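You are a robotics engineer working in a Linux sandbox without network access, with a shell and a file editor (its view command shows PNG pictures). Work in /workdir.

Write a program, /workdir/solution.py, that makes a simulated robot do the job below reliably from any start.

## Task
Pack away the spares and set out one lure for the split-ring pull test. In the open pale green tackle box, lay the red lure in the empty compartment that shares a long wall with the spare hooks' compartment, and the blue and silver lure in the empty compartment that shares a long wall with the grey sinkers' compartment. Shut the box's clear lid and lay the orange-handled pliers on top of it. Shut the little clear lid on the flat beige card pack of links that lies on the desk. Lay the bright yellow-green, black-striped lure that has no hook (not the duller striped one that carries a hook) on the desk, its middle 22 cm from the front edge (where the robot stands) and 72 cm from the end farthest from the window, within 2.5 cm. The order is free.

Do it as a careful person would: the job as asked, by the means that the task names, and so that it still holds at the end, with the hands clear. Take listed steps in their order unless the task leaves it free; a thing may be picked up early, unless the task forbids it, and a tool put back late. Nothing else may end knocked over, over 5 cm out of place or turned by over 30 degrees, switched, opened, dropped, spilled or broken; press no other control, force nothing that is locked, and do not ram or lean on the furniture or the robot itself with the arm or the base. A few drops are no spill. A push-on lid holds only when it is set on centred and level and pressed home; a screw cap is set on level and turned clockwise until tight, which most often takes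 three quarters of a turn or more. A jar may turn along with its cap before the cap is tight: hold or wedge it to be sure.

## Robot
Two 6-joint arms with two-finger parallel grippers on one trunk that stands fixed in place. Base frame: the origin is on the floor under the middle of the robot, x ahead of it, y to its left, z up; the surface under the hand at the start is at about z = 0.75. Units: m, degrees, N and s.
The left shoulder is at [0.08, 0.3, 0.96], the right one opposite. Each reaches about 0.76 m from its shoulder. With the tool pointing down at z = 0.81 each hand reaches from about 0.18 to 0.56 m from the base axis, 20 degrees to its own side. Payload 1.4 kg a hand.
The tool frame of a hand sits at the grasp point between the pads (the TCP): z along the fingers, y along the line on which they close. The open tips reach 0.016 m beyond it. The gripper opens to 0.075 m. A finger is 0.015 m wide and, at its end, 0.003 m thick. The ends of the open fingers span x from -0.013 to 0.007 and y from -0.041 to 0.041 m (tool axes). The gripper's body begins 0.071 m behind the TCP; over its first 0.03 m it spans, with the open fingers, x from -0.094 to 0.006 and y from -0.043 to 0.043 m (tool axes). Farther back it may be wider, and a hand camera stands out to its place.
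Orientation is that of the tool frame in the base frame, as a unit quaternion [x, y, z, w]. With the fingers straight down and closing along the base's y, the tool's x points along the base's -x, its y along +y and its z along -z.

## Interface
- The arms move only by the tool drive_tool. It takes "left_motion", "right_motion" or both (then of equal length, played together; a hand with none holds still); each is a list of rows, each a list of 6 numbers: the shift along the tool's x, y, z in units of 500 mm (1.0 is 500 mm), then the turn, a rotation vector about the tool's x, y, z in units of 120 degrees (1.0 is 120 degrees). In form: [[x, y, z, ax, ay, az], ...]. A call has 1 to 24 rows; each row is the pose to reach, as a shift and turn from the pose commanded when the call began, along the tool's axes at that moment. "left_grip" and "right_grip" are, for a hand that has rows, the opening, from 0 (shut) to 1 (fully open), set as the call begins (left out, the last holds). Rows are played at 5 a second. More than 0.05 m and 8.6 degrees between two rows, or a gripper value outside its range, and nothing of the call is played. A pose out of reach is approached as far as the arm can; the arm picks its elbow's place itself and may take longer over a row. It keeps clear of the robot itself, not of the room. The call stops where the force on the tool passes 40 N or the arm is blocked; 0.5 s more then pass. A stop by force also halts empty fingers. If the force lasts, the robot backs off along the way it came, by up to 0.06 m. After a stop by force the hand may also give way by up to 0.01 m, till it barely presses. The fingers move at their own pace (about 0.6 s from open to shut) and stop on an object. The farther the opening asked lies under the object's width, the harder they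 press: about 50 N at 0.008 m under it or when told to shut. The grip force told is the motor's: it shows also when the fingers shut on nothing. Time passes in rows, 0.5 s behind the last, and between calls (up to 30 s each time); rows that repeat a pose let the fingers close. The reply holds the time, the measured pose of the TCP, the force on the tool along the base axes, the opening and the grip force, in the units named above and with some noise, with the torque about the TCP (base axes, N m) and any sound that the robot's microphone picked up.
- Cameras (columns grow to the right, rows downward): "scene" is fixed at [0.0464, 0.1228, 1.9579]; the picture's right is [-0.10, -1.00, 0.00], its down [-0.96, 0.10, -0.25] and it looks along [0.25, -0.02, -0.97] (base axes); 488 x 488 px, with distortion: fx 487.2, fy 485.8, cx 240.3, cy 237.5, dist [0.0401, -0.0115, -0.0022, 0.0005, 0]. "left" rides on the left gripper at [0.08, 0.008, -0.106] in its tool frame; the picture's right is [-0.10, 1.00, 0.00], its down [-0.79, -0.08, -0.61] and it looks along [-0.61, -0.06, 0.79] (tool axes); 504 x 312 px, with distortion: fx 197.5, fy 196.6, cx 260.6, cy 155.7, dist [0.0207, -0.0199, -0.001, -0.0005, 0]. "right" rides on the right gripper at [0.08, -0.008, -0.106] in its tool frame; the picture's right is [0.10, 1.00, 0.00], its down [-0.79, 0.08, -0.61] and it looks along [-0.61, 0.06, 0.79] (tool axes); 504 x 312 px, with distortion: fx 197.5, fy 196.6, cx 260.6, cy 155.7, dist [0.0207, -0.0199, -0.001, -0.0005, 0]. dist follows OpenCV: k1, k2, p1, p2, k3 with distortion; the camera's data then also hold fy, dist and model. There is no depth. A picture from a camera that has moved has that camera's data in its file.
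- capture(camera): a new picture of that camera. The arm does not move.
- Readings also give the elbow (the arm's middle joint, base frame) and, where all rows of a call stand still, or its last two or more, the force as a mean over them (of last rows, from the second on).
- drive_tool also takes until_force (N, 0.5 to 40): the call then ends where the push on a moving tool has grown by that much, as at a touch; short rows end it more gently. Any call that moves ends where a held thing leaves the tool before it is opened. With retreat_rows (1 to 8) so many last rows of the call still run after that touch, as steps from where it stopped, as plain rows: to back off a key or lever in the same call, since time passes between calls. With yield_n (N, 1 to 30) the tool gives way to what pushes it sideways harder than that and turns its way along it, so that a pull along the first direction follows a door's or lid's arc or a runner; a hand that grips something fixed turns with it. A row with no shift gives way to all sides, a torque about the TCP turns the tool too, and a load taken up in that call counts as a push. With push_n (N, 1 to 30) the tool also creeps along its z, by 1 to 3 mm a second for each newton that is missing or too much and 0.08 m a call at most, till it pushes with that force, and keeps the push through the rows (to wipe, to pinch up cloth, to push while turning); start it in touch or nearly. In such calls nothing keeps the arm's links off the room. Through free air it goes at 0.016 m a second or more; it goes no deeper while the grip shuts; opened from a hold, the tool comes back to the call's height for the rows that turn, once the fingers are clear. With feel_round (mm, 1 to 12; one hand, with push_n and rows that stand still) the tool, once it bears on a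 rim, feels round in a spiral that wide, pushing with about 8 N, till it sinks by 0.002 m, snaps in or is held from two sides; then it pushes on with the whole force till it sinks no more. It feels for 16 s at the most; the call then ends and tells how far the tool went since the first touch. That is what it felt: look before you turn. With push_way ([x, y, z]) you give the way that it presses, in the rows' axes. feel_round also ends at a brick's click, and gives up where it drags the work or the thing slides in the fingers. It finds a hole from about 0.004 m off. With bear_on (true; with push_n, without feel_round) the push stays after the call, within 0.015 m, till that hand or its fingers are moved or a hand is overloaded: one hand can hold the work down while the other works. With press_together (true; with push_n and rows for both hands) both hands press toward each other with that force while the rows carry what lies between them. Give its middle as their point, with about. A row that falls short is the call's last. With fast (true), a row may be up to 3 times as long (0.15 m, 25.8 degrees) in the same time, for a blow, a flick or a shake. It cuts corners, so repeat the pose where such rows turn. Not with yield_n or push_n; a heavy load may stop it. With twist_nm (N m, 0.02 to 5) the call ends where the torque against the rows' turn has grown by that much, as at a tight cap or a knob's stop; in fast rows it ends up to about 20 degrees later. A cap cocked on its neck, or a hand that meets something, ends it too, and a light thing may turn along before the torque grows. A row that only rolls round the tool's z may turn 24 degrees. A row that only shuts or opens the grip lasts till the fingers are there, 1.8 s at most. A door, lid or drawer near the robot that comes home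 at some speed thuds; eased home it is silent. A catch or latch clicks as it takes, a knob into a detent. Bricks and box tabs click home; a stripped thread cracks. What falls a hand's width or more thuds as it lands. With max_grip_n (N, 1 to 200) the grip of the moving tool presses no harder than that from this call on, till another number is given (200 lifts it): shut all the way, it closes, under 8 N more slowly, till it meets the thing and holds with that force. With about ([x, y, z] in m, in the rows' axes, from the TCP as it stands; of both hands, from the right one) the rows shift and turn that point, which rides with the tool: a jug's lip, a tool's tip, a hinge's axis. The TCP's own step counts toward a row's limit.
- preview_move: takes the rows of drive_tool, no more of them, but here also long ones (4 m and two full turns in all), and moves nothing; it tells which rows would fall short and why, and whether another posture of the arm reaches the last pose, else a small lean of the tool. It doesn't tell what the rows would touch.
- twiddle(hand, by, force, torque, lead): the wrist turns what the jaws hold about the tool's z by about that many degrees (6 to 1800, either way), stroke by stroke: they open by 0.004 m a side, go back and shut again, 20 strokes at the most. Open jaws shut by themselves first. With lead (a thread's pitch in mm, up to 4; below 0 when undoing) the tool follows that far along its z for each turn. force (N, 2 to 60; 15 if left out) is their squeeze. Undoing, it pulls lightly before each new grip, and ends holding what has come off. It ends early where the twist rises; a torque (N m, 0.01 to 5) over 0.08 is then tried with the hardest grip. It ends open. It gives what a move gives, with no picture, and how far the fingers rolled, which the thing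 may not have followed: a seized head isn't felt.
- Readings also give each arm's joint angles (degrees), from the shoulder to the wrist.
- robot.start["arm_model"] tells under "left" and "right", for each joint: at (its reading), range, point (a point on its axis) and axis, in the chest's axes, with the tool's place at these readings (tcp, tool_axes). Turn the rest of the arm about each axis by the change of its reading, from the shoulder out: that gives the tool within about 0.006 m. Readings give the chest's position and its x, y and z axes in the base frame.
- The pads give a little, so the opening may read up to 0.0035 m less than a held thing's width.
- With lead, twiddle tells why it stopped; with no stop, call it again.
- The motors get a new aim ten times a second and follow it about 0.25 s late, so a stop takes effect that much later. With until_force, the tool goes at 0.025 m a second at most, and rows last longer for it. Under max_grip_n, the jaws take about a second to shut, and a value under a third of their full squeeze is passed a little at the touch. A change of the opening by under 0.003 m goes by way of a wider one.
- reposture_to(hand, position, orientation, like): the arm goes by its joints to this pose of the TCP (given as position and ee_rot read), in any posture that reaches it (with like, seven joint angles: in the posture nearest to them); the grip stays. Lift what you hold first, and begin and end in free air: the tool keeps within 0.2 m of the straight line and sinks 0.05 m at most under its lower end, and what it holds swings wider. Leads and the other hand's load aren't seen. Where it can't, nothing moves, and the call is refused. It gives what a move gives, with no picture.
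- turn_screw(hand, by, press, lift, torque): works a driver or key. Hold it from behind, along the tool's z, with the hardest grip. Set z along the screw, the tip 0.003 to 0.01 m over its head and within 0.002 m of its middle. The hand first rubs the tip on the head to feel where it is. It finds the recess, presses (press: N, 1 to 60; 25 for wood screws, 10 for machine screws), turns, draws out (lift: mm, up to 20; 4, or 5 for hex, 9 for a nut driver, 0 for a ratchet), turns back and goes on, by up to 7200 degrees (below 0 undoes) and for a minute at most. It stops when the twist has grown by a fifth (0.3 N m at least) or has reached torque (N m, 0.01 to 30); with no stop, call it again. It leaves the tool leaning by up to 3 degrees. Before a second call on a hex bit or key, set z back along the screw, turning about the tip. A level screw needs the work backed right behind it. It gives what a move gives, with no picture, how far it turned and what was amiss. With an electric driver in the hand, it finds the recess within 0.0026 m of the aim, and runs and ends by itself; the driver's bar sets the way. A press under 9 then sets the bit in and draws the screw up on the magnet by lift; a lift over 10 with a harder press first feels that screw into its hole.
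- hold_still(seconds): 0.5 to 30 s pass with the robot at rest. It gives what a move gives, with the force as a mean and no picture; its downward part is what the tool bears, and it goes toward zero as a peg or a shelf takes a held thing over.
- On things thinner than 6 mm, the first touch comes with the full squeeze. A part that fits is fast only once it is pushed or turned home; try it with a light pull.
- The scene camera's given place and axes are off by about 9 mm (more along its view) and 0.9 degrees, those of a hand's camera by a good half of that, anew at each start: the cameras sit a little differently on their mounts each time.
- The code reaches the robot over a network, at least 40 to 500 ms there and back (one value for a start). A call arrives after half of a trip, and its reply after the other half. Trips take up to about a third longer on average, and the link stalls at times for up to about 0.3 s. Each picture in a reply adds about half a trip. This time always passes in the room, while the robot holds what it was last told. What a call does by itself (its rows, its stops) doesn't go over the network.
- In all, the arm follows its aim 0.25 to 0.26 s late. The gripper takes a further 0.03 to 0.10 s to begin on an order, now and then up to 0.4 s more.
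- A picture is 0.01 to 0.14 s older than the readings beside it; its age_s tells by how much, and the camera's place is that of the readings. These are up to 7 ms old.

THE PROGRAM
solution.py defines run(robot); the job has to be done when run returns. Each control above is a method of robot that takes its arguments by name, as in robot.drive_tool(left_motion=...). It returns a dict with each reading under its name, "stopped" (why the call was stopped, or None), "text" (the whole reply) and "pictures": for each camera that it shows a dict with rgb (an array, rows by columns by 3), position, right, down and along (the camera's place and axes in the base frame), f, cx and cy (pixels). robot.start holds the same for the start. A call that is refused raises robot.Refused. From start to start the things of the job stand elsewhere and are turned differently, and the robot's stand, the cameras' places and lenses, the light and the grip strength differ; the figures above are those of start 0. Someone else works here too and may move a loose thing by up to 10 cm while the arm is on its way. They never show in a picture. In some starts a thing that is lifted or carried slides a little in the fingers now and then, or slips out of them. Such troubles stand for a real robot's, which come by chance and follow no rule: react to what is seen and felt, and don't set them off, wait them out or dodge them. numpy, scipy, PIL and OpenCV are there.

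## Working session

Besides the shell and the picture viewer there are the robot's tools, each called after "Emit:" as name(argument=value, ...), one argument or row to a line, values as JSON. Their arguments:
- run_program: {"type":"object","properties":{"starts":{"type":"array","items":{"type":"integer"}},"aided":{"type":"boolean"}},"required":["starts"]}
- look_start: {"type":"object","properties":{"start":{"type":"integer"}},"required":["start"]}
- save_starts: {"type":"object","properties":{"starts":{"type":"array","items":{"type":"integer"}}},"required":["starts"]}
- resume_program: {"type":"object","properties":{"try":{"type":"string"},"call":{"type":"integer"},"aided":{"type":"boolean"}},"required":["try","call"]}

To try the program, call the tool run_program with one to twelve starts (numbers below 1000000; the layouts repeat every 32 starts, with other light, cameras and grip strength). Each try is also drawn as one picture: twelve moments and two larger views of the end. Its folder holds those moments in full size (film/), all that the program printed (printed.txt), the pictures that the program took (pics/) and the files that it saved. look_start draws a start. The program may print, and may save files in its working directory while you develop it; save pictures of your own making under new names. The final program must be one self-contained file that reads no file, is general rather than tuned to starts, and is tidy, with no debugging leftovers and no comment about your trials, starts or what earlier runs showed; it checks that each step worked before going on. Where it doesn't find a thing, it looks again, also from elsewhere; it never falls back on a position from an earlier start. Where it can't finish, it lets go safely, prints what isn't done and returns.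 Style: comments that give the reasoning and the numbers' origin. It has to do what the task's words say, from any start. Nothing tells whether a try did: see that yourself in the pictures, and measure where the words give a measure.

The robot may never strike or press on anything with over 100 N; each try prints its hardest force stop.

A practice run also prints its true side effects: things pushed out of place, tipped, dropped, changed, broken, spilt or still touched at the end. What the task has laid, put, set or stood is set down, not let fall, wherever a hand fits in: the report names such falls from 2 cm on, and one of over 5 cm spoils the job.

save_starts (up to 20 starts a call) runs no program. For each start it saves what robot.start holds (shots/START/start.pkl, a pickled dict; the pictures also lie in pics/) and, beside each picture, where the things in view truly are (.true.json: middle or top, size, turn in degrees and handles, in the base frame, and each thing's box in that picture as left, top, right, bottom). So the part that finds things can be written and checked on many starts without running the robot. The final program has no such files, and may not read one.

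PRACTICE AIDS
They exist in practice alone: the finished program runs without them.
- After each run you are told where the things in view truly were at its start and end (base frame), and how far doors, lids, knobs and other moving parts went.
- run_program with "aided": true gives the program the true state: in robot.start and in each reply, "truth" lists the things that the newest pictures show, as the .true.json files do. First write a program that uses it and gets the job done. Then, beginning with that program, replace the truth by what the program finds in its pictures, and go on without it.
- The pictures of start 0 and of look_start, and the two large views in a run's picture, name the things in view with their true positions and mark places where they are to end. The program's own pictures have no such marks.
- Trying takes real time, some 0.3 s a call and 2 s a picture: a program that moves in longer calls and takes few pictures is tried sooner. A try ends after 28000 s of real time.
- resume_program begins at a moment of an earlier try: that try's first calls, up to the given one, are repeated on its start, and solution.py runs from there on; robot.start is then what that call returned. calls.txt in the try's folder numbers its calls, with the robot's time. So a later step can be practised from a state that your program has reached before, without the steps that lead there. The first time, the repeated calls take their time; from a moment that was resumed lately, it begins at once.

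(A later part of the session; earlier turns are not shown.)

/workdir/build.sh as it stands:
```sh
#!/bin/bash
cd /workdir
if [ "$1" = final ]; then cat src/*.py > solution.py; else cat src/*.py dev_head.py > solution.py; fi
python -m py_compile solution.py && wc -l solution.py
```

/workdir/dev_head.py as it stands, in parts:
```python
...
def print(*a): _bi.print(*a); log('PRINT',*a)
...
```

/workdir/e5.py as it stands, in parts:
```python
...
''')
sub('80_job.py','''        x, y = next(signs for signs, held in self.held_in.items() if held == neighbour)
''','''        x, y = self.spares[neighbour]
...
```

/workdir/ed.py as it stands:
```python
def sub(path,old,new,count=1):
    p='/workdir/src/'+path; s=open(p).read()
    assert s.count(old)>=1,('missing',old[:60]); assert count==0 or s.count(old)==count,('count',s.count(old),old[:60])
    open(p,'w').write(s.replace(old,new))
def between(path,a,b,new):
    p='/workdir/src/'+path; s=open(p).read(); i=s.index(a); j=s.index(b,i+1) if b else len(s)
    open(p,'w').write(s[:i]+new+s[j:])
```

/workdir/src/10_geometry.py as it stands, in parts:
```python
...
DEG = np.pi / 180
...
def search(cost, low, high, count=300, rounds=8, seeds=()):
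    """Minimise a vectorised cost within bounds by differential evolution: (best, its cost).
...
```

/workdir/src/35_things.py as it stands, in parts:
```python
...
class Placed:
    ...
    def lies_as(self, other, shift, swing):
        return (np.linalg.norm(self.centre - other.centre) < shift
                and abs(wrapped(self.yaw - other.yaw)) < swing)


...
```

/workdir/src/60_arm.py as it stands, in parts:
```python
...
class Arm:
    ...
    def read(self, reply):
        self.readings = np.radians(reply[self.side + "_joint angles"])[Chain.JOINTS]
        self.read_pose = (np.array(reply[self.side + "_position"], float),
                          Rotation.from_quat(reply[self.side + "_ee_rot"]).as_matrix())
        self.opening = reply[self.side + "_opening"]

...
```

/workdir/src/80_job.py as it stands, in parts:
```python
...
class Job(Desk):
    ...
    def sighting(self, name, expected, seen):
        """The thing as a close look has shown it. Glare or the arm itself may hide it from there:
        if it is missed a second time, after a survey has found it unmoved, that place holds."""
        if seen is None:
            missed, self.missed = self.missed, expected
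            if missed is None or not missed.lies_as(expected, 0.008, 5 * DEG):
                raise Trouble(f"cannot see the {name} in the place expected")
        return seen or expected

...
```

```bash
cd /workdir && python - <<'E'
import glob,re,os
for f in sorted(glob.glob('runs/0[12][0-9]_start*/log.txt')):
    L=open(f).read().split('\n'); out=[]
    last=None
    for i,l in enumerate(L):
        if ' box (' in l or ' box None' in l:
            m=re.search(r"box \('\((\S+) (\S+) \S+\)', '\((\S+)\)', '\((\S+)\)', '(\S+)'",l)
            cur=m and [float(x) for x in m.groups()]
            ctx=[x for x in L[max(0,i-6):i] if 'plan_push' in x]
            if ctx and last:
                src='scene' if 'glance' in L[i-1] else 'hand'
                out.append(src+(':None' if not cur else ':%.0f,%.0f,%.1f,L%.0f,s%.2f'%(cur[0]-last[0],cur[1]-last[1],cur[2]-last[2],cur[3]-last[3],cur[4])))
            if cur: last=cur
    if out: print(f[5:-8],' '.join(out))
E
```

```text
010_start14 hand:0,-4,-0.4,L-1,s0.79 hand:None scene:-0,1,0.1,L0,s0.86
010_start18 hand:2,-5,0.6,L0,s0.73 hand:None scene:None hand:None scene:0,-1,1.0,L0,s0.53
010_start2 hand:2,-2,-0.6,L1,s0.79 hand:None scene:1,0,0.4,L0,s0.86
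010_start7 hand:2,-1,0.3,L0,s0.82
011_start3 hand:1,-3,0.1,L0,s0.81
011_start34 hand:1,1,0.2,L0,s0.74 hand:0,-1,-0.2,L22,s0.85 hand:6,2,-1.1,L0,s0.77 hand:1,1,-0.7,L0,s0.81 hand:-0,-2,-0.5,L-19,s0.81 hand:1,3,-0.6,L0,s0.85 hand:0,0,-0.9,L-23,s0.88 hand:1,-1,1.1,L0,s0.82 hand:-1,-1,0.6,L-23,s0.84 hand:1,2,-1.2,L0,s0.84
011_start4 hand:0,2,0.5,L0,s0.86 hand:None scene:0,0,0.3,L0,s0.52
011_start5 hand:0,-3,-0.6,L0,s0.82 hand:0,-0,0.4,L0,s0.83
011_start6 hand:2,-2,-0.3,L0,s0.76 hand:None scene:1,-2,0.1,L0,s0.47
011_start8 hand:1,2,-1.2,L0,s0.73 hand:None scene:1,2,0.1,L0,s0.39 hand:None scene:0,2,0.4,L0,s0.50 hand:-2,-3,-0.8,L-2,s0.75
012_start10 hand:-0,2,0.0,L0,s0.86
012_start11 hand:None scene:3,5,2.6,L0,s0.71
012_start12 hand:0,-0,-0.5,L0,s0.85
012_start34 hand:0,0,-0.6,L-1,s0.83 hand:None scene:0,2,0.9,L0,s0.84
012_start4 hand:1,1,0.7,L1,s0.70 hand:None scene:-0,1,-0.6,L0,s0.51
012_start9 hand:3,-2,-0.7,L1,s0.85 hand:None scene:1,0,0.3,L0,s0.45
013_start13 hand:3,-1,0.2,L0,s0.78 hand:None scene:-1,2,0.1,L0,s0.44
013_start15 hand:1,-4,0.1,L0,s0.83 hand:None scene:1,0,-0.2,L0,s0.88
013_start16 hand:3,-1,-0.4,L-1,s0.80 hand:None scene:1,0,0.1,L0,s0.86
013_start17 hand:0,-1,-0.7,L0,s0.91 hand:1,0,0.4,L0,s0.83
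014_start16 hand:2,0,-0.5,L0,s0.78 hand:None scene:1,0,0.2,L0,s0.87
014_start19 hand:None scene:1,-2,0.3,L0,s0.67
014_start22 hand:2,-6,0.7,L-1,s0.79 hand:-3,-2,0.1,L0,s0.71 hand:None scene:-0,0,0.0,L0,s0.88
015_start19 hand:None scene:1,-2,0.7,L0,s0.76
015_start20 hand:-1,-5,-0.8,L0,s0.83 hand:None scene:0,1,0.3,L0,s0.83
015_start21 hand:-5,-1,0.4,L0,s0.81 hand:1,0,-0.8,L0,s0.82
015_start22 hand:0,1,0.4,L0,s0.82 hand:2,-1,-0.9,L-1,s0.78 hand:-1,-3,0.5,L0,s0.81 hand:-1,-8,3.0,L0,s0.75 hand:None hand:3,8,-1.4,L0,s0.74 hand:-6,-13,4.0,L0,s0.85 hand:5,7,-3.1,L0,s0.71 hand:-12,-14,4.1,L0,s0.78 hand:15,15,-7.6,L0,s0.74 hand:-5,-10,7.0,L0,s0.82
015_start23 hand:-0,2,0.7,L0,s0.74 hand:0,2,-0.4,L0,s0.42
016_start24 hand:4,-0,0.4,L0,s0.76 hand:None scene:1,0,0.2,L0,s0.77
016_start25 hand:3,-0,-1.1,L-2,s0.82 hand:None scene:2,0,0.1,L0,s0.87
016_start26 hand:-0,0,0.4,L0,s0.78 hand:None scene:0,1,0.2,L0,s0.87
016_start27 hand:-2,-2,-0.2,L1,s0.32
016_start28 hand:0,1,-0.2,L0,s0.72 hand:None scene:-1,0,-0.1,L0,s0.79
016_start29 hand:0,-1,0.2,L-0,s0.83
018_start35 hand:2,2,-0.3,L0,s0.87
018_start36 hand:0,-0,-0.2,L0,s0.88 hand:None scene:1,0,-0.1,L-0,s0.88
022_start53 hand:-0,8,1.2,L0,s0.49 hand:1,-4,-1.7,L0,s0.77
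026_start53 hand:1,3,-0.8,L0,s0.83
026_start63 hand:None scene:0,-1,-0.2,L0,s0.31
```

```bash
cd /workdir && python - <<'E'
from ed import *
sub('80_job.py','''        if it is missed a second time, after a survey has found it unmoved, that place holds."""
        if seen is None:
            missed, self.missed = self.missed, expected
            if missed is None or not missed.lies_as(expected, 0.008, 5 * DEG):''','''        if it is missed a second time, after a survey has found it unmoved, that place holds.
        Two fits of an unmoved thing, each of a part of it, may be 15 mm apart."""
        if seen is None:
            missed, self.missed = self.missed, expected
            if missed is None or not missed.lies_as(expected, 0.015, 8 * DEG):''')
E
cat src/30_calibration.py src/50_planning.py
```

```text
# ---------------------------------------------------------------------------------------------
# Calibration on the desk's grain
#
# The hands lie degrees from where they are read, and the scene camera a centimetre or two.
# The scene picture of the wood's grain serves as a map, each hand picture is fitted to it, and
# a Kalman filter explains the fitted poses by the errors of the joints and the cameras.
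# ---------------------------------------------------------------------------------------------

MAP_CENTRE, MAP_SIZE = (0.58, 0.0, DESK_Z), (0.768, 1.44)  # all of the desk that the hands see
MAP = Sheet(MAP_CENTRE, MAP_SIZE, 0.002)                   # about the scene camera's resolution
FINE_MAP = Sheet(MAP_CENTRE, MAP_SIZE, 0.001)


def grain(view):
    """The wood's grain on MAP with unit contrast, and where it is seen."""
    size = MAP.shape[::-1]
    grey = cv2.resize(view.flatten(FINE_MAP, view.grey), size, interpolation=cv2.INTER_AREA)
    seen = view.flatten(MAP, view.wood.astype(np.float32)) > 0.99
    # Seen flatter than 27 degrees, the grain is lost in blur and sheen.
    away = MAP.everywhere() - view.p
    seen = np.float32(seen & (np.hypot(away[..., 0], away[..., 1]) < -2 * away[..., 2]))

    def smooth(image, sigma):
        return blur(image * seen, sigma) / (blur(seen, sigma) + 1e-4)

    band = (smooth(grey, 0.9) - smooth(grey, 4)) * seen  # drops pixel noise and soft shadows
    return np.clip(band / np.sqrt(smooth(band ** 2, 8) + 1e-4), -4, 4), seen


class DeskMap:
    """The grain as the scene camera saw it."""

    def __init__(self, view):
        self.view = view
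        self.redraw()

    def redraw(self):
        self.grain, self.seen = grain(self.view)

    def rough_fit(self, view, covariance):
        """Move the view to where most patches of its grain match, within 3 sigma of its pose."""
        patch, reach = 24, 30
        own, seen = grain(view)
        padded = np.pad(self.grain, reach)
        scores, centres = [], []
        for r in range(0, MAP.shape[0] - patch, 16):
            for c in range(0, MAP.shape[1] - patch, 16):
                if seen[r:r + patch, c:c + patch].mean() > 0.5:
                    around = padded[r:r + patch + 2 * reach, c:c + patch + 2 * reach]
                    score = cv2.matchTemplate(around, own[r:r + patch, c:c + patch], cv2.TM_CCORR)
                    scores.append(np.maximum(score / patch ** 2, 0) ** 2)
                    centres.append((r + patch / 2, c + patch / 2))
        if len(scores) < 4:
            return
        scores = np.array([blur(s, 1.0) + 2 * blur(s, 3.0) for s in scores])
        root = np.linalg.cholesky(covariance)
        drift = view.drift(MAP.points(centres)) @ root / MAP.cell

        def cost(sigmas):
            shifts = np.clip(np.rint(drift @ sigmas.T).astype(int) + reach, 0, 2 * reach)
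            found = scores[np.arange(len(scores))[:, None], shifts[:, 0], shifts[:, 1]]
            return 0.002 * np.sum(sigmas ** 2, 1) - found.mean(0)

        view.move(root @ search(cost, [-3] * 6, [3] * 6, 2500, 14)[0])

    def fine_fit(self, view, covariance):
        """Move the view by Lucas-Kanade steps till its grain lies on the map's. Returns the
        pose's information matrix and how the pose follows the scene camera's, or None if the
        grain does not match."""
        patch = 12
        prior, moved = np.linalg.inv(covariance), np.zeros(6)
        for _ in range(10):
            own, seen = grain(view)
            both = morph(seen * self.seen, cv2.MORPH_ERODE, 1)

            def summed(image):
                return (image * both).reshape(MAP.shape[0] // patch, patch, -1, patch).sum((1, 3))

            used = summed(1) > 0.3 * patch ** 2
            if used.sum() < 25:
                return None
            slopes, error = np.gradient((own + self.grain) / 2, MAP.cell), own - self.grain
            match = summed(own * self.grain)[used] / np.sqrt(
                summed(own ** 2)[used] * summed(self.grain ** 2)[used] + 1e-6)
            # After the smoothing, some 15 cells share their noise.
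            weight = np.clip(match - 0.3, 0, 1) / (summed(error ** 2)[used] / summed(1)[used] + 0.1) / 15
            sure = np.array([[summed(a * b)[used] * weight for a in slopes] for b in slopes]).T
            pull = np.array([summed(a * error)[used] * weight for a in slopes]).T
            points = MAP.points((np.argwhere(used) + 0.5) * patch)
            drift = view.drift(points)
            information = np.sum(transposed(drift) @ sure @ drift, 0)
            step = np.linalg.solve(information + prior,
                                   np.einsum("nia,ni->a", drift, pull) - prior @ moved)
            view.move(step)
            moved += step
            if np.abs(drift @ step).mean() < 0.00004:
                break
        # Grain that matches correlates by 0.8 to 0.9, chance by less than 0.4.
        if np.median(match) < 0.6:
            return None
        coupling = np.sum(transposed(drift) @ sure @ self.view.drift(points), 0)
        return information, np.linalg.solve(information + prior, coupling)


def finger_tip_pixels(views, expected):
    """Where the open fingers end in the picture, or None for a tip that is not plain to see. The
    fingers stay put in the picture while the desk passes by, so the median leaves them dark on
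    an even ground."""
    image = np.median([v.rgb[..., 0] / np.median(v.rgb[..., 0][v.wood]) for v in views], 0)
    tips = []
    for u, v in np.rint(expected).astype(int):
        window = blur(image[v - 45:v + 75, u - 60:u + 60], 0.8)
        dark, ground = np.percentile(window[-25:], 10), np.median(window[:45])
        _, labels, stats, _ = cv2.connectedComponentsWithStats(np.uint8(window < (dark + ground) / 2))
        finger = 1 + np.argmax(stats[1:, cv2.CC_STAT_AREA]) if len(stats) > 1 else -1
        rows, columns = np.nonzero(labels == finger)
        if dark > 0.6 * ground or len(rows) < 300 or rows.min() == 0:
            tips.append(None)
            continue
        end = rows < rows.min() + 8
        tips.append(np.array([u - 60 + columns[end].mean(), v - 45 + rows[end].mean()])
                    if 30 < end.sum() < 150 else None)
    return tips


class Calibration:
    """The state: the scene camera's pose error, then for each arm its joints' offsets, their give
    under the hand's weight, their play, the hand camera's mounting error and the arm's height."""

    # Spreads: the task's figures for the cameras; 2 to 6 degrees at the hand, most of it from the
    # light wrist.
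    SCENE = [0.008, 0.008, 0.02] + [0.7 * DEG] * 3
    ARM = np.r_[np.array([0.8, 0.8, 0.8, 3, 2, 2]) * DEG,
                np.array([0.01, 1, 1, 4, 4, 4]) * DEG,
                np.array([0.01, 0.01, 0.01, 0.4, 0.4, 0.4]) * DEG,
                [0.004] * 3, [0.4 * DEG] * 3, 0.003]
    JOINT_NOISE = 0.15 * DEG  # what backlash and friction leave unexplained in each picture

    def __init__(self, chains):
        self.chains = chains
        self.parts = {side: 6 + i * len(self.ARM) + np.arange(len(self.ARM))
                      for i, side in enumerate(chains)}
        self.x = np.zeros(6 + 2 * len(self.ARM))
        self.P = np.diag(np.r_[self.SCENE, self.ARM, self.ARM] ** 2)
        self.map = None

    def joint_terms(self, side, q):
        """What offset, give and play are multiplied by: 1, the lever of the hand's weight about
        the joint, and the side on which that weight takes up the play."""
        p, R, points, axes = self.chains[side].forward(q)
        weight_at = p + R @ [-0.035, 0, -0.1]
        lever = np.sum(axes * np.cross(weight_at[..., None, :] - points, -UP), -1)
        return np.stack([np.ones_like(lever), lever, np.tanh(lever / 0.01)], -2)

    def joint_error(self, side, q):
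        return np.sum(self.joint_terms(side, q) * self.x[self.parts[side][:18]].reshape(3, 6), -2)

    def corrected(self, side, q, p, R):
        """The true pose of something on the hand that is read at (p, R) with joint readings q."""
        read_p, read_R = self.chains[side].forward(q)[:2]
        true_p, true_R = self.chains[side].forward(q + self.joint_error(side, q))[:2]
        change = true_R @ read_R.T
        return true_p + change @ (p - read_p) + UP * self.x[self.parts[side][24]], change @ R

    def command(self, side, q):
        """The pose to ask for, so that the hand truly comes to where the chain has it at q."""
        readings = q - self.joint_error(side, q - self.joint_error(side, q))
        p, R = self.chains[side].forward(readings)[:2]
        return p - UP * self.x[self.parts[side][24]], R

    def mounted(self, side, p, R):
        mount = self.x[self.parts[side][18:24]]
        return p + R @ mount[:3], R @ rot(mount[3:])

    def expect(self, side, q, p, R):
        """The true pose of the hand camera that is read at (p, R), its slopes against the state,
        and the covariance of what the state does not explain."""
        p, R = self.mounted(side, *self.corrected(side, q, p, R))
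        _, _, points, axes = self.chains[side].forward(q)
        by_joint = np.hstack([np.cross(axes, p - points), axes]).T
        slopes = np.zeros((6, len(self.x)))
        slopes[:, self.parts[side]] = np.hstack(
            [by_joint * term for term in self.joint_terms(side, q)]
            + [np.kron(np.eye(2), R), np.eye(6)[:, 2:3]])
        noise = by_joint @ by_joint.T * self.JOINT_NOISE ** 2 + np.eye(6) * 0.0005 ** 2
        return p, R, slopes, noise

    def update(self, miss, slopes, noise):
        """A Kalman step; a reading over 3 sigma off is trusted less."""
        spread = slopes @ self.P @ slopes.T
        sigmas = np.sqrt(miss @ np.linalg.solve(spread + noise, miss) / len(miss))
        gain = np.linalg.solve(spread + noise * max(1, sigmas / 3) ** 2, slopes @ self.P).T
        self.x += gain @ miss
        self.P -= gain @ slopes @ self.P
        self.P = (self.P + self.P.T) / 2
        self.map.view.move(gain[:6] @ miss)
        self.map.redraw()

    def locate(self, side, q, view):
        """Give a hand picture its true pose and learn from it. Where the grain does not match, the
        pose is the one that the state expects, and the answer is False."""
        read = view.p, view.R
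        p, R, slopes, noise = self.expect(side, q, *read)
        view.p, view.R = p, R
        slopes[:, :6] = -np.eye(6)  # near enough, the map's errors move the view with them
        slopes[:3, 3:6] = np.cross(np.eye(3), self.map.view.p - [*p[:2], DESK_Z]).T
        covariance = slopes @ self.P @ slopes.T + noise
        fit = self.map.fine_fit(view, 9 * covariance) if np.trace(covariance[3:, 3:]) < (2 * DEG) ** 2 else None
        if fit is None:
            view.p, view.R = p, R
            self.map.rough_fit(view, covariance + 9 * noise)
            fit = self.map.fine_fit(view, 9 * covariance)
        if fit is None:
            view.p, view.R = p, R
            return False
        information, follows = fit
        slopes[:, :6] = -follows
        before = self.x[:6].copy()
        self.update(np.r_[view.p - p, rotvec(view.R @ R.T)], slopes,
                    noise + 2 * np.linalg.inv(information + np.eye(6)))
        view.move(follows @ (self.x[:6] - before))
        return True

    def see_finger_tips(self, side, views, opening):
        """Learn the camera's mounting from where it sees the fingers end, 3 mm short of their tips."""
        tips = np.array([(0.007, sign * (opening / 2 + 0.001), 0.0126) for sign in (-1, 1)])
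        p, R = (np.median(part, 0) for part in zip(*(view.mount for view in views)))
        K = views[0].K

        def pixels(points):
            at, axes = self.mounted(side, p, nearest_rotation(R))
            seen = (points - at) @ axes
            return seen, (seen / seen[:, 2:] @ K.T)[:, :2]

        for tip, found in zip(tips, finger_tip_pixels(views, pixels(tips)[1])):
            if found is not None:
                (seen,), (expected,) = pixels(tip[None])
                by_point = K[:2, :2] @ np.c_[np.eye(2), -seen[:2] / seen[2]] / seen[2]
                slopes = np.zeros((2, len(self.x)))
                slopes[:, self.parts[side][18:24]] = by_point @ np.c_[-np.eye(3), np.cross(np.eye(3), seen)]
                self.update(found - expected, slopes, np.diag([1.0, 2.0]) ** 2)


# ---------------------------------------------------------------------------------------------
# Room to move
# ---------------------------------------------------------------------------------------------

def finger_corners(opening, side, z):
    """The corners of a finger's cross-sections at z (tool frame). The task gives the fingers' ends;
    the taper is as the hand cameras show it."""
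    z = np.asarray(z, float)
    back = np.interp(-z, [-TIP_Z, 0.0, 0.042, 0.06], [-0.008, -0.016, -0.057, -0.07])
    thick = np.interp(-z, [-TIP_Z, 0.012, 0.056], [0.003, 0.007, 0.025])
    return np.array([np.stack([x + 0 * z, side * (opening / 2 + t + 0 * z), z], -1)
                     for t in (thick, 0) for x in (0.007, back)])


def hand_spheres(opening, spacing):
    """The hand as spheres (x, y, z, radius) in the tool's frame: fingers, rail, motors, camera."""
    spheres = []
    for side in (-1, 1):
        front, back = finger_corners(opening, side, np.arange(TIP_Z, -0.072, -spacing))[:2]
        spheres += [(*point, 0.0) for point in np.vstack([front, back, (front + back) / 2])]
    spheres += [(x, y, -0.086, 0.016) for x in np.linspace(-0.082, -0.006, 4)
                for y in np.linspace(-0.032, 0.032, 4)]
    spheres += [(-0.044, 0, z, 0.032) for z in (-0.12, -0.15, -0.18, -0.21)]
    spheres += [(x, 0, -0.108, 0.01) for x in np.linspace(-0.005, 0.055, 4)]
    return np.array(spheres + [(0.083, 0, -0.108, 0.019)])


def arm_spheres(chain, q, on_hand):
    """Centres and radii of the spheres on the hand, the wrist and the forearm in postures q."""
    p, R, points, axes = chain.forward(q)
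    centres = [p[..., None, :] + on_hand[:, :3] @ transposed(R)]
    # The wrist's middle motor, 64 mm thick, stands out 0.1 m from the hand's axis, away from the
    # shoulder. It is level with the top of the open lid when the fingers are down in the box.
    crossing = p + R @ [-0.044, 0, -0.167]
    out = axes[..., 4, :] * np.sign(chain.axes[4, 0])
    frame = np.stack([out, axes[..., 3, :], np.cross(out, axes[..., 3, :])], -2)
    motor = np.array([(along, 0.022 * np.cos(a), 0.022 * np.sin(a))
                      for along in (0.05, 0.07, 0.092) for a in np.arange(8) * np.pi / 4])
    centres.append(crossing[..., None, :] + motor @ frame)
    share = np.linspace(0, 0.6, 4)[:, None]
    centres.append(points[..., 3:4, :] * (1 - share) + points[..., 2:3, :] * share)
    radii = np.r_[on_hand[:, 3], np.full(len(motor), 0.013), np.full(len(share), 0.04)]
    return np.concatenate(centres, -2).astype(np.float32), radii.astype(np.float32)


class Block:
    """A cuboid in the way, with a cuboid hollow in it (a Block too) if one is given."""

    def __init__(self, centre, axes, size, hollow=None):
        self.centre, self.axes = np.float32(centre), np.float32(axes)
        self.half, self.hollow = np.float32(size) / 2, hollow

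    def distance(self, points):
        x, y, z = np.moveaxis(np.abs((points - self.centre) @ self.axes) - self.half, -1, 0)
        outside = np.sqrt(np.maximum(x, 0) ** 2 + np.maximum(y, 0) ** 2 + np.maximum(z, 0) ** 2)
        own = outside + np.minimum(np.maximum(np.maximum(x, y), z), 0)
        return own if self.hollow is None else np.maximum(own, -self.hollow.distance(points))


def clearance(chain, q, on_hand, blocks, floor=DESK_Z):
    """The least gap between the arm and the blocks or the floor level. Towards the wrist a few
    millimetres are taken off, as the hand's tilt is less sure than its fingertips' place."""
    centres, radii = arm_spheres(chain, q, on_hand)
    gaps = centres[..., 2] - np.float32(floor)
    for block in blocks:
        gaps = np.minimum(gaps, block.distance(centres))
    return np.min(gaps - radii - np.float32(0.004) * (radii > 0.009), -1)


def short_of(gap, wanted):
    """A cost: 0 with the wanted gap or more, 1 with none, and rising further from there."""
    lack = np.clip(1 - gap / wanted, 0, None)
    return np.where(lack < 1, lack ** 2, 2 * lack - 1)


def find_route(chain, start, end, on_hand, blocks, edge):
    """Postures from start to end that keep 25 mm from the blocks and 35 mm from the desk, or as much
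    of that as the two ends do. The route is a straight line in joint space, bent by two Bezier
    handles. With a load, edge is the desk's front edge: the route then keeps low and 45 mm inside
    it, so that what slips falls only a little way, and onto the desk."""
    margin, floor = 0.025, DESK_Z + 0.01
    t = np.linspace(0, 1, 36)[:, None]
    bends = np.hstack([3 * t * (1 - t) ** 2, 3 * t ** 2 * (1 - t)])
    # Swing; shoulder and elbow, each with the wrist keeping the hand's pitch; the pitch itself.
    ways = np.array([[1, 0, 0, 0, 0, 0], [0, 1, 0, -1, 0, 0], [0, 0, 1, -1, 0, 0], [0, 0, 0, 1, 0, 0]])
    low, high = (f([start, end, limit], 0) for f, limit in ((np.min, chain.low), (np.max, chain.high)))
    at_ends = clearance(chain, np.array([start, end]), on_hand, blocks, floor)

    def postures(handles):
        return np.clip(start + t * (end - start) + bends @ handles.reshape(-1, 2, 4) @ ways, low, high)

    def judge(handles):
        q = postures(handles)
        p = chain.forward(q)[0]
        way = np.cumsum(np.linalg.norm(np.diff(p, axis=1, prepend=p[:, :1]), axis=-1), 1)
        wanted = np.minimum(margin, np.minimum(at_ends[0] + 0.15 * way,
                                               at_ends[1] + 0.15 * (way[:, -1:] - way)) - 0.002)
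        lack = np.maximum(wanted - clearance(chain, q, on_hand, blocks, floor), 0)
        # The trunk and the arms' beam fill the room behind x = 0.12.
        lack += np.maximum(min(0.2, p[0, 0, 0], p[0, -1, 0]) - 0.03 - p[..., 0], 0)
        effort = way[:, -1] + 0.1 * np.abs(np.diff(q, axis=1)).sum((1, 2))
        if edge is not None:
            effort += np.mean(5 * p[..., 2] + 60 * np.maximum(0.045 - (p - edge[0]) @ edge[1], 0), 1)
        return lack.max(1), effort + 40 * lack.max(1) + 100 * lack.mean(1)

    handles = np.zeros(8)
    if judge(handles)[0][0] > 0:
        limit = np.tile([0.7, 1.0, 1.2, 0.7], 2)
        lifts = np.outer([0, 0.15, 0.3, 0.5, 0.8], [0, -0.7, -0.3, -0.2] * 2)
        for count, rounds in ((50, 10), (150, 16)):
            handles = search(lambda h: judge(h)[1], -limit, limit, count, rounds, [lifts, handles])[0]
            if judge(handles)[0][0] < 0.003:
                break
        if judge(handles)[0][0] > 0.6 * margin:
            raise Trouble("no free route for the hand")
    return postures(handles)[0]
```

```bash
cd /workdir && ./build.sh final && cp solution.py final_027.py && python -m pyflakes solution.py 2>&1 | head; grep -n "open(\|pickle\|truth" solution.py | head
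```

```text
2071 solution.py
python3.13: No module named pyflakes
```

Emit:
run_program(
  starts=[68,69,70,71,72,73],
)

```text
start 68: the program ran to its end; ended at 370 s after 129 calls; force stops 0; side effects: none; picture: runs/027_start68/film.png
truly, at the start (base frame, m): red lure middle [0.37, 0.042, 0.756], turned 124.0 degrees; back left tackle box compartment top [0.461, -0.134, 0.753], turned -105.0 degrees; blue lure middle [0.415, -0.353, 0.756], turned 3.0 degrees; back right tackle box compartment top [0.436, -0.229, 0.753], turned -105.0 degrees; tackle box lid middle [0.492, -0.193, 0.858], turned to 95.0 degrees (shut 0.0, open 115.0); link pack lid middle [0.46, 0.247, 0.782], turned to 100.0 degrees (shut 0.0, open 170.0); pliers middle [0.541, 0.073, 0.758], turned -105.0 degrees; tackle box middle [0.415, -0.173, 0.768], turned -105.0 degrees; lime lure middle [0.407, 0.148, 0.756], turned -90.0 degrees; desk front top [0.435, 0.02, 0.75], turned -90.0 degrees; tackle box catch middle [0.489, -0.192, 0.931], turned to -0.0 degrees (shut 0.0, open 30.0); large sinker middle [0.351, -0.23, 0.765], turned -105.0 degrees; middle sinker middle [0.379, -0.215, 0.764], turned -105.0 degrees; small link pack middle [0.45, 0.25, 0.754], turned -90.0 degrees; small sinker middle [0.366, -0.186, 0.762], turned -105.0 degrees; treble hook middle [0.397, -0.132, 0.76], turned -125.0 degrees
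truly, at the end (base frame, m): red lure middle [0.465, -0.129, 0.759], turned 84.0 degrees; back left tackle box compartment top [0.46, -0.133, 0.753], turned -104.0 degrees; blue lure middle [0.442, -0.228, 0.759], turned 83.0 degrees; back right tackle box compartment top [0.436, -0.228, 0.753], turned -104.0 degrees; tackle box lid middle [0.414, -0.172, 0.788], turned to -0.0 degrees (shut 0.0, open 115.0); link pack lid middle [0.491, 0.246, 0.76], turned to -0.0 degrees (shut 0.0, open 170.0); pliers middle [0.402, -0.171, 0.797], turned -119.0 degrees; tackle box middle [0.414, -0.172, 0.768], turned -104.0 degrees; lime lure middle [0.52, 0.117, 0.756], turned 91.0 degrees; desk front top [0.435, 0.02, 0.75], turned -90.0 degrees; large sinker middle [0.351, -0.23, 0.765], turned -104.0 degrees
truly, parts that move: tackle box lid turns from 0 (shut) to 115 (open) degrees: 95 at the start, -0 to 115 on the way, -0 at the end; link pack lid turns from 0 (shut) to 170 (open) degrees: 100 at the start, -0 to 100 on the way, -0 at the end; tackle box catch turns from 0 (shut) to 30 (open) degrees: -0 at the start, -0 to 6.7 on the way, -0 at the end; scale hook turns from -100 (shut) to 100 (open) degrees: -0.1 at the start, -0.1 to -0.1 on the way, -0.1 at the end; battery lid turns from 0 (shut) to 120 (open) degrees: -0 at the start, -0 to -0 on the way, -0 at the end; battery lid catch turns from 0 (shut) to 30 (open) degrees: -0 at the start, -0 to -0 on the way, -0 at the end; load stem slides from -1 (shut) to 6 (open) mm: -0 at the start, -0 to -0 on the way, -0 at the end; scale power button slides from 0 (shut) to 2 (open) mm: -0 at the start, -0 to -0 on the way, -0 at the end

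start 69: the program ran to its end; ended at 349 s after 132 calls; force stops 0; side effects: none; picture: runs/027_start69/film.png
truly, at the start (base frame, m): red lure middle [0.331, 0.09, 0.756], turned -120.0 degrees; back left tackle box compartment top [0.434, -0.081, 0.753], turned -90.0 degrees; blue lure middle [0.364, -0.293, 0.756], turned -98.0 degrees; back right tackle box compartment top [0.434, -0.179, 0.753], turned -90.0 degrees; tackle box lid middle [0.478, -0.13, 0.858], turned to 95.0 degrees (shut 0.0, open 115.0); link pack lid middle [0.41, 0.297, 0.782], turned to 100.0 degrees (shut 0.0, open 170.0); pliers middle [0.432, 0.079, 0.758], turned -66.0 degrees; tackle box middle [0.399, -0.13, 0.768], turned -90.0 degrees; lime lure middle [0.353, 0.198, 0.756], turned -90.0 degrees; desk front top [0.385, 0.07, 0.75], turned -90.0 degrees; link pack catch middle [0.41, 0.297, 0.801], turned to -0.0 degrees (shut 0.0, open 30.0); small link pack middle [0.4, 0.3, 0.754], turned -90.0 degrees; large sinker middle [0.352, -0.202, 0.765], turned -90.0 degrees; middle sinker middle [0.375, -0.18, 0.764], turned -90.0 degrees; tackle box catch middle [0.476, -0.13, 0.931], turned to -0.0 degrees (shut 0.0, open 30.0); small sinker middle [0.355, -0.155, 0.762], turned -90.0 degrees
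truly, at the end (base frame, m): red lure middle [0.443, -0.076, 0.759], turned -96.0 degrees; blue lure middle [0.444, -0.181, 0.759], turned 100.0 degrees; tackle box lid middle [0.401, -0.13, 0.788], turned to -0.0 degrees (shut 0.0, open 115.0); link pack lid middle [0.44, 0.297, 0.76], turned to -0.0 degrees (shut 0.0, open 170.0); pliers middle [0.41, -0.136, 0.797], turned 89.0 degrees; tackle box middle [0.401, -0.13, 0.768], turned -90.0 degrees; lime lure middle [0.471, 0.165, 0.756], turned 87.0 degrees; desk front top [0.385, 0.07, 0.75], turned -90.0 degrees; small link pack middle [0.404, 0.3, 0.754], turned -91.0 degrees
truly, parts that move: tackle box lid turns from 0 (shut) to 115 (open) degrees: 95 at the start, -0 to 115 on the way, -0 at the end; link pack lid turns from 0 (shut) to 170 (open) degrees: 100 at the start, -0 to 100 on the way, -0 at the end; link pack catch turns from 0 (shut) to 30 (open) degrees: -0 at the start, -0 to 1.6 on the way, -0 at the end; tackle box catch turns from 0 (shut) to 30 (open) degrees: -0 at the start, -0 to 5.2 on the way, -0 at the end; scale hook turns from -100 (shut) to 100 (open) degrees: -0.1 at the start, -0.1 to -0.1 on the way, -0.1 at the end; battery lid turns from 0 (shut) to 120 (open) degrees: -0 at the start, -0 to -0 on the way, -0 at the end; scale power button slides from 0 (shut) to 2 (open) mm: -0 at the start, -0 to -0 on the way, -0 at the end; scale zero button slides from 0 (shut) to 2 (open) mm: -0 at the start, -0 to -0 on the way, -0 at the end

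start 70: the program ran to its end; ended at 372 s after 129 calls; force stops 0; side effects: none; picture: runs/027_start70/film.png
truly, at the start (base frame, m): red lure middle [0.364, 0.038, 0.756], turned 122.0 degrees; back left tackle box compartment top [0.484, -0.081, 0.753], turned -90.0 degrees; blue lure middle [0.379, -0.3, 0.756], turned -132.0 degrees; back right tackle box compartment top [0.484, -0.179, 0.753], turned -90.0 degrees; tackle box lid middle [0.528, -0.13, 0.858], turned to 95.0 degrees (shut 0.0, open 115.0); link pack lid middle [0.46, 0.297, 0.782], turned to 100.0 degrees (shut 0.0, open 170.0); pliers middle [0.538, 0.084, 0.758], turned -18.0 degrees; tackle box middle [0.449, -0.13, 0.768], turned -90.0 degrees; lime lure middle [0.394, 0.177, 0.756], turned -90.0 degrees; desk front top [0.435, 0.07, 0.75], turned -90.0 degrees; small link pack middle [0.45, 0.3, 0.754], turned -90.0 degrees; large sinker middle [0.402, -0.202, 0.765], turned -90.0 degrees; middle sinker middle [0.425, -0.18, 0.764], turned -90.0 degrees; small sinker middle [0.405, -0.155, 0.762], turned -90.0 degrees; tackle box catch middle [0.526, -0.13, 0.931], turned to -0.0 degrees (shut 0.0, open 30.0); treble hook middle [0.421, -0.095, 0.76], turned -110.0 degrees
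truly, at the end (base frame, m): red lure middle [0.488, -0.076, 0.759], turned 101.0 degrees; back left tackle box compartment top [0.484, -0.081, 0.753], turned -90.0 degrees; blue lure middle [0.487, -0.184, 0.759], turned -104.0 degrees; back right tackle box compartment top [0.483, -0.179, 0.753], turned -90.0 degrees; tackle box lid middle [0.449, -0.13, 0.788], turned to -0.0 degrees (shut 0.0, open 115.0); link pack lid middle [0.492, 0.296, 0.76], turned to -0.0 degrees (shut 0.0, open 170.0); pliers middle [0.435, -0.123, 0.797], turned -76.0 degrees; tackle box middle [0.449, -0.13, 0.768], turned -90.0 degrees; lime lure middle [0.519, 0.174, 0.756], turned -90.0 degrees; desk front top [0.435, 0.07, 0.75], turned -90.0 degrees; laptop charger middle [0.375, 0.89, 0.8], turned -90.0 degrees
truly, parts that move: tackle box lid turns from 0 (shut) to 115 (open) degrees: 95 at the start, -0 to 115 on the way, -0 at the end; link pack lid turns from 0 (shut) to 170 (open) degrees: 100 at the start, -0 to 100 on the way, -0 at the end; tackle box catch turns from 0 (shut) to 30 (open) degrees: -0 at the start, -0 to 6.4 on the way, -0 at the end; scale hook turns from -100 (shut) to 100 (open) degrees: -3.1 at the start, -3.1 to 3.7 on the way, 3.7 at the end; battery lid turns from 0 (shut) to 120 (open) degrees: -0 at the start, -0 to -0 on the way, -0 at the end; scale power button slides from 0 (shut) to 2 (open) mm: -0 at the start, -0 to -0 on the way, -0 at the end; link pack catch turns from 0 (shut) to 30 (open) degrees: -0 at the start, -0 to -0 on the way, -0 at the end; scale unit button slides from 0 (shut) to 2 (open) mm: -0 at the start, -0 to -0 on the way, -0 at the end

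start 71: the program ran to its end; ended at 382 s after 127 calls; force stops 0; side effects: none; picture: runs/027_start71/film.png
truly, at the start (base frame, m): red lure middle [0.396, 0.092, 0.756], turned 57.0 degrees; back left tackle box compartment top [0.513, -0.092, 0.753], turned -111.0 degrees; blue lure middle [0.453, -0.332, 0.756], turned 3.0 degrees; back right tackle box compartment top [0.478, -0.184, 0.753], turned -111.0 degrees; tackle box lid middle [0.537, -0.154, 0.858], turned to 95.0 degrees (shut 0.0, open 115.0); link pack lid middle [0.51, 0.297, 0.782], turned to 100.0 degrees (shut 0.0, open 170.0); pliers middle [0.554, 0.096, 0.758], turned 50.0 degrees; tackle box middle [0.463, -0.126, 0.768], turned -111.0 degrees; lime lure middle [0.44, 0.187, 0.756], turned -90.0 degrees; desk front top [0.485, 0.07, 0.75], turned -90.0 degrees; small link pack middle [0.5, 0.3, 0.754], turned -90.0 degrees; large sinker middle [0.394, -0.176, 0.765], turned -111.0 degrees; middle sinker middle [0.423, -0.164, 0.764], turned -111.0 degrees; tackle box catch middle [0.535, -0.153, 0.931], turned to -0.0 degrees (shut 0.0, open 30.0); small sinker middle [0.413, -0.133, 0.762], turned -111.0 degrees; treble hook middle [0.45, -0.083, 0.76], turned -131.0 degrees
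truly, at the end (base frame, m): red lure middle [0.52, -0.092, 0.759], turned 65.0 degrees; back left tackle box compartment top [0.513, -0.091, 0.753], turned -111.0 degrees; blue lure middle [0.48, -0.191, 0.759], turned 76.0 degrees; back right tackle box compartment top [0.478, -0.183, 0.753], turned -111.0 degrees; tackle box lid middle [0.463, -0.124, 0.788], turned to -0.0 degrees (shut 0.0, open 115.0); link pack lid middle [0.541, 0.297, 0.76], turned to -0.0 degrees (shut 0.0, open 170.0); pliers middle [0.455, -0.117, 0.797], turned -112.0 degrees; tackle box middle [0.463, -0.124, 0.768], turned -111.0 degrees; lime lure middle [0.572, 0.171, 0.756], turned -84.0 degrees; desk front top [0.485, 0.07, 0.75], turned -90.0 degrees; laptop charger middle [0.425, 0.89, 0.8], turned -90.0 degrees
truly, parts that move: tackle box lid turns from 0 (shut) to 115 (open) degrees: 95 at the start, -0 to 95.1 on the way, -0 at the end; link pack lid turns from 0 (shut) to 170 (open) degrees: 100 at the start, -0 to 100 on the way, -0 at the end; tackle box catch turns from 0 (shut) to 30 (open) degrees: -0 at the start, -0 to 4.8 on the way, -0 at the end; scale hook turns from -100 (shut) to 100 (open) degrees: -0.1 at the start, -0.1 to -0.1 on the way, -0.1 at the end; battery lid turns from 0 (shut) to 120 (open) degrees: -0 at the start, -0 to -0 on the way, -0 at the end; scale zero button slides from 0 (shut) to 2 (open) mm: -0 at the start, -0 to -0 on the way, -0 at the end; scale unit button slides from 0 (shut) to 2 (open) mm: -0 at the start, -0 to -0 on the way, -0 at the end; scale ring turns from -100 (shut) to 100 (open) degrees: 15.1 at the start, 15.1 to 15.1 on the way, 15.1 at the end

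start 72: the program ran to its end; ended at 421 s after 145 calls; force stops 0; side effects: none; picture: runs/027_start72/film.png
truly, at the start (base frame, m): red lure middle [0.417, 0.066, 0.756], turned -93.0 degrees; back left tackle box compartment top [0.546, -0.122, 0.753], turned -80.0 degrees; blue lure middle [0.473, -0.386, 0.756], turned -38.0 degrees; back right tackle box compartment top [0.563, -0.218, 0.753], turned -80.0 degrees; tackle box lid middle [0.598, -0.162, 0.858], turned to 95.0 degrees (shut 0.0, open 115.0); link pack lid middle [0.51, 0.297, 0.782], turned to 100.0 degrees (shut 0.0, open 170.0); pliers middle [0.541, 0.106, 0.758], turned 60.0 degrees; tackle box middle [0.52, -0.176, 0.768], turned -80.0 degrees; lime lure middle [0.44, 0.2, 0.756], turned -90.0 degrees; desk front top [0.485, 0.07, 0.75], turned -90.0 degrees; large sinker middle [0.487, -0.255, 0.765], turned -80.0 degrees; small link pack middle [0.5, 0.3, 0.754], turned -90.0 degrees; small sinker middle [0.481, -0.209, 0.762], turned -80.0 degrees; middle sinker middle [0.505, -0.23, 0.764], turned -80.0 degrees; tackle box catch middle [0.596, -0.162, 0.931], turned to -0.0 degrees (shut 0.0, open 30.0); scale hook middle [0.681, 0.067, 0.757], turned to -0.1 degrees (shut -100.0, open 100.0)
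truly, at the end (base frame, m): red lure middle [0.554, -0.12, 0.759], turned -80.0 degrees; back left tackle box compartment top [0.545, -0.122, 0.753], turned -79.0 degrees; blue lure middle [0.573, -0.219, 0.759], turned -84.0 degrees; back right tackle box compartment top [0.564, -0.218, 0.753], turned -79.0 degrees; tackle box lid middle [0.521, -0.176, 0.788], turned to -0.0 degrees (shut 0.0, open 115.0); link pack lid middle [0.54, 0.297, 0.76], turned to -0.0 degrees (shut 0.0, open 170.0); pliers middle [0.53, -0.177, 0.797], turned 100.0 degrees; tackle box middle [0.52, -0.176, 0.768], turned -79.0 degrees; lime lure middle [0.575, 0.174, 0.756], turned -85.0 degrees; desk front top [0.485, 0.07, 0.75], turned -90.0 degrees; laptop charger middle [0.425, 0.89, 0.8], turned -90.0 degrees
truly, parts that move: tackle box lid turns from 0 (shut) to 115 (open) degrees: 95 at the start, -0 to 115 on the way, -0 at the end; link pack lid turns from 0 (shut) to 170 (open) degrees: 100 at the start, -0 to 100 on the way, -0 at the end; tackle box catch turns from 0 (shut) to 30 (open) degrees: -0 at the start, -0 to -0 on the way, -0 at the end; scale hook turns from -100 (shut) to 100 (open) degrees: -0.1 at the start, -0.1 to -0.1 on the way, -0.1 at the end; battery lid turns from 0 (shut) to 120 (open) degrees: -0 at the start, -0 to -0 on the way, -0 at the end; scale power button slides from 0 (shut) to 2 (open) mm: -0 at the start, -0 to -0 on the way, -0 at the end; scale unit button slides from 0 (shut) to 2 (open) mm: -0 at the start, -0 to -0 on the way, -0 at the end; scale ring turns from -100 (shut) to 100 (open) degrees: 15.1 at the start, 15.1 to 15.1 on the way, 15.1 at the end

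start 73: the program ran to its end; ended at 350 s after 129 calls; force stops 0; side effects: none; picture: runs/027_start73/film.png
truly, at the start (base frame, m): red lure middle [0.401, 0.074, 0.756], turned -44.0 degrees; back left tackle box compartment top [0.484, -0.081, 0.753], turned -90.0 degrees; blue lure middle [0.414, -0.35, 0.756], turned 151.0 degrees; back right tackle box compartment top [0.484, -0.179, 0.753], turned -90.0 degrees; tackle box lid middle [0.528, -0.13, 0.858], turned to 95.0 degrees (shut 0.0, open 115.0); link pack lid middle [0.46, 0.297, 0.782], turned to 100.0 degrees (shut 0.0, open 170.0); pliers middle [0.502, 0.157, 0.758], turned 91.0 degrees; tackle box middle [0.449, -0.13, 0.768], turned -90.0 degrees; lime lure middle [0.392, 0.204, 0.756], turned -90.0 degrees; desk front top [0.435, 0.07, 0.75], turned -90.0 degrees; small link pack middle [0.45, 0.3, 0.754], turned -90.0 degrees; large sinker middle [0.402, -0.202, 0.765], turned -90.0 degrees; middle sinker middle [0.425, -0.18, 0.764], turned -90.0 degrees; small sinker middle [0.405, -0.155, 0.762], turned -90.0 degrees; tackle box catch middle [0.526, -0.13, 0.931], turned to -0.0 degrees (shut 0.0, open 30.0); treble hook middle [0.412, -0.06, 0.76], turned -80.0 degrees
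truly, at the end (base frame, m): red lure middle [0.493, -0.078, 0.759], turned -91.0 degrees; back left tackle box compartment top [0.486, -0.081, 0.753], turned -89.0 degrees; blue lure middle [0.499, -0.181, 0.759], turned -77.0 degrees; back right tackle box compartment top [0.487, -0.179, 0.753], turned -89.0 degrees; tackle box lid middle [0.451, -0.13, 0.788], turned to -0.0 degrees (shut 0.0, open 115.0); link pack lid middle [0.492, 0.296, 0.76], turned to -0.0 degrees (shut 0.0, open 170.0); pliers middle [0.454, -0.119, 0.797], turned 107.0 degrees; tackle box middle [0.451, -0.13, 0.768], turned -89.0 degrees; lime lure middle [0.523, 0.164, 0.756], turned -90.0 degrees; desk front top [0.435, 0.07, 0.75], turned -90.0 degrees
truly, parts that move: tackle box lid turns from 0 (shut) to 115 (open) degrees: 95 at the start, -0 to 115 on the way, -0 at the end; link pack lid turns from 0 (shut) to 170 (open) degrees: 100 at the start, -0 to 100 on the way, -0 at the end; tackle box catch turns from 0 (shut) to 30 (open) degrees: -0 at the start, -0 to 4.8 on the way, -0 at the end; scale hook turns from -100 (shut) to 100 (open) degrees: -0.1 at the start, -0.1 to -0.1 on the way, -0.1 at the end; battery lid turns from 0 (shut) to 120 (open) degrees: -0 at the start, -0 to -0 on the way, -0 at the end; scale unit button slides from 0 (shut) to 2 (open) mm: -0 at the start, -0 to -0 on the way, -0 at the end; scale power button slides from 0 (shut) to 2 (open) mm: -0 at the start, -0 to -0 on the way, -0 at the end; link pack catch turns from 0 (shut) to 30 (open) degrees: -0 at the start, -0 to -0 on the way, -0 at the end
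```

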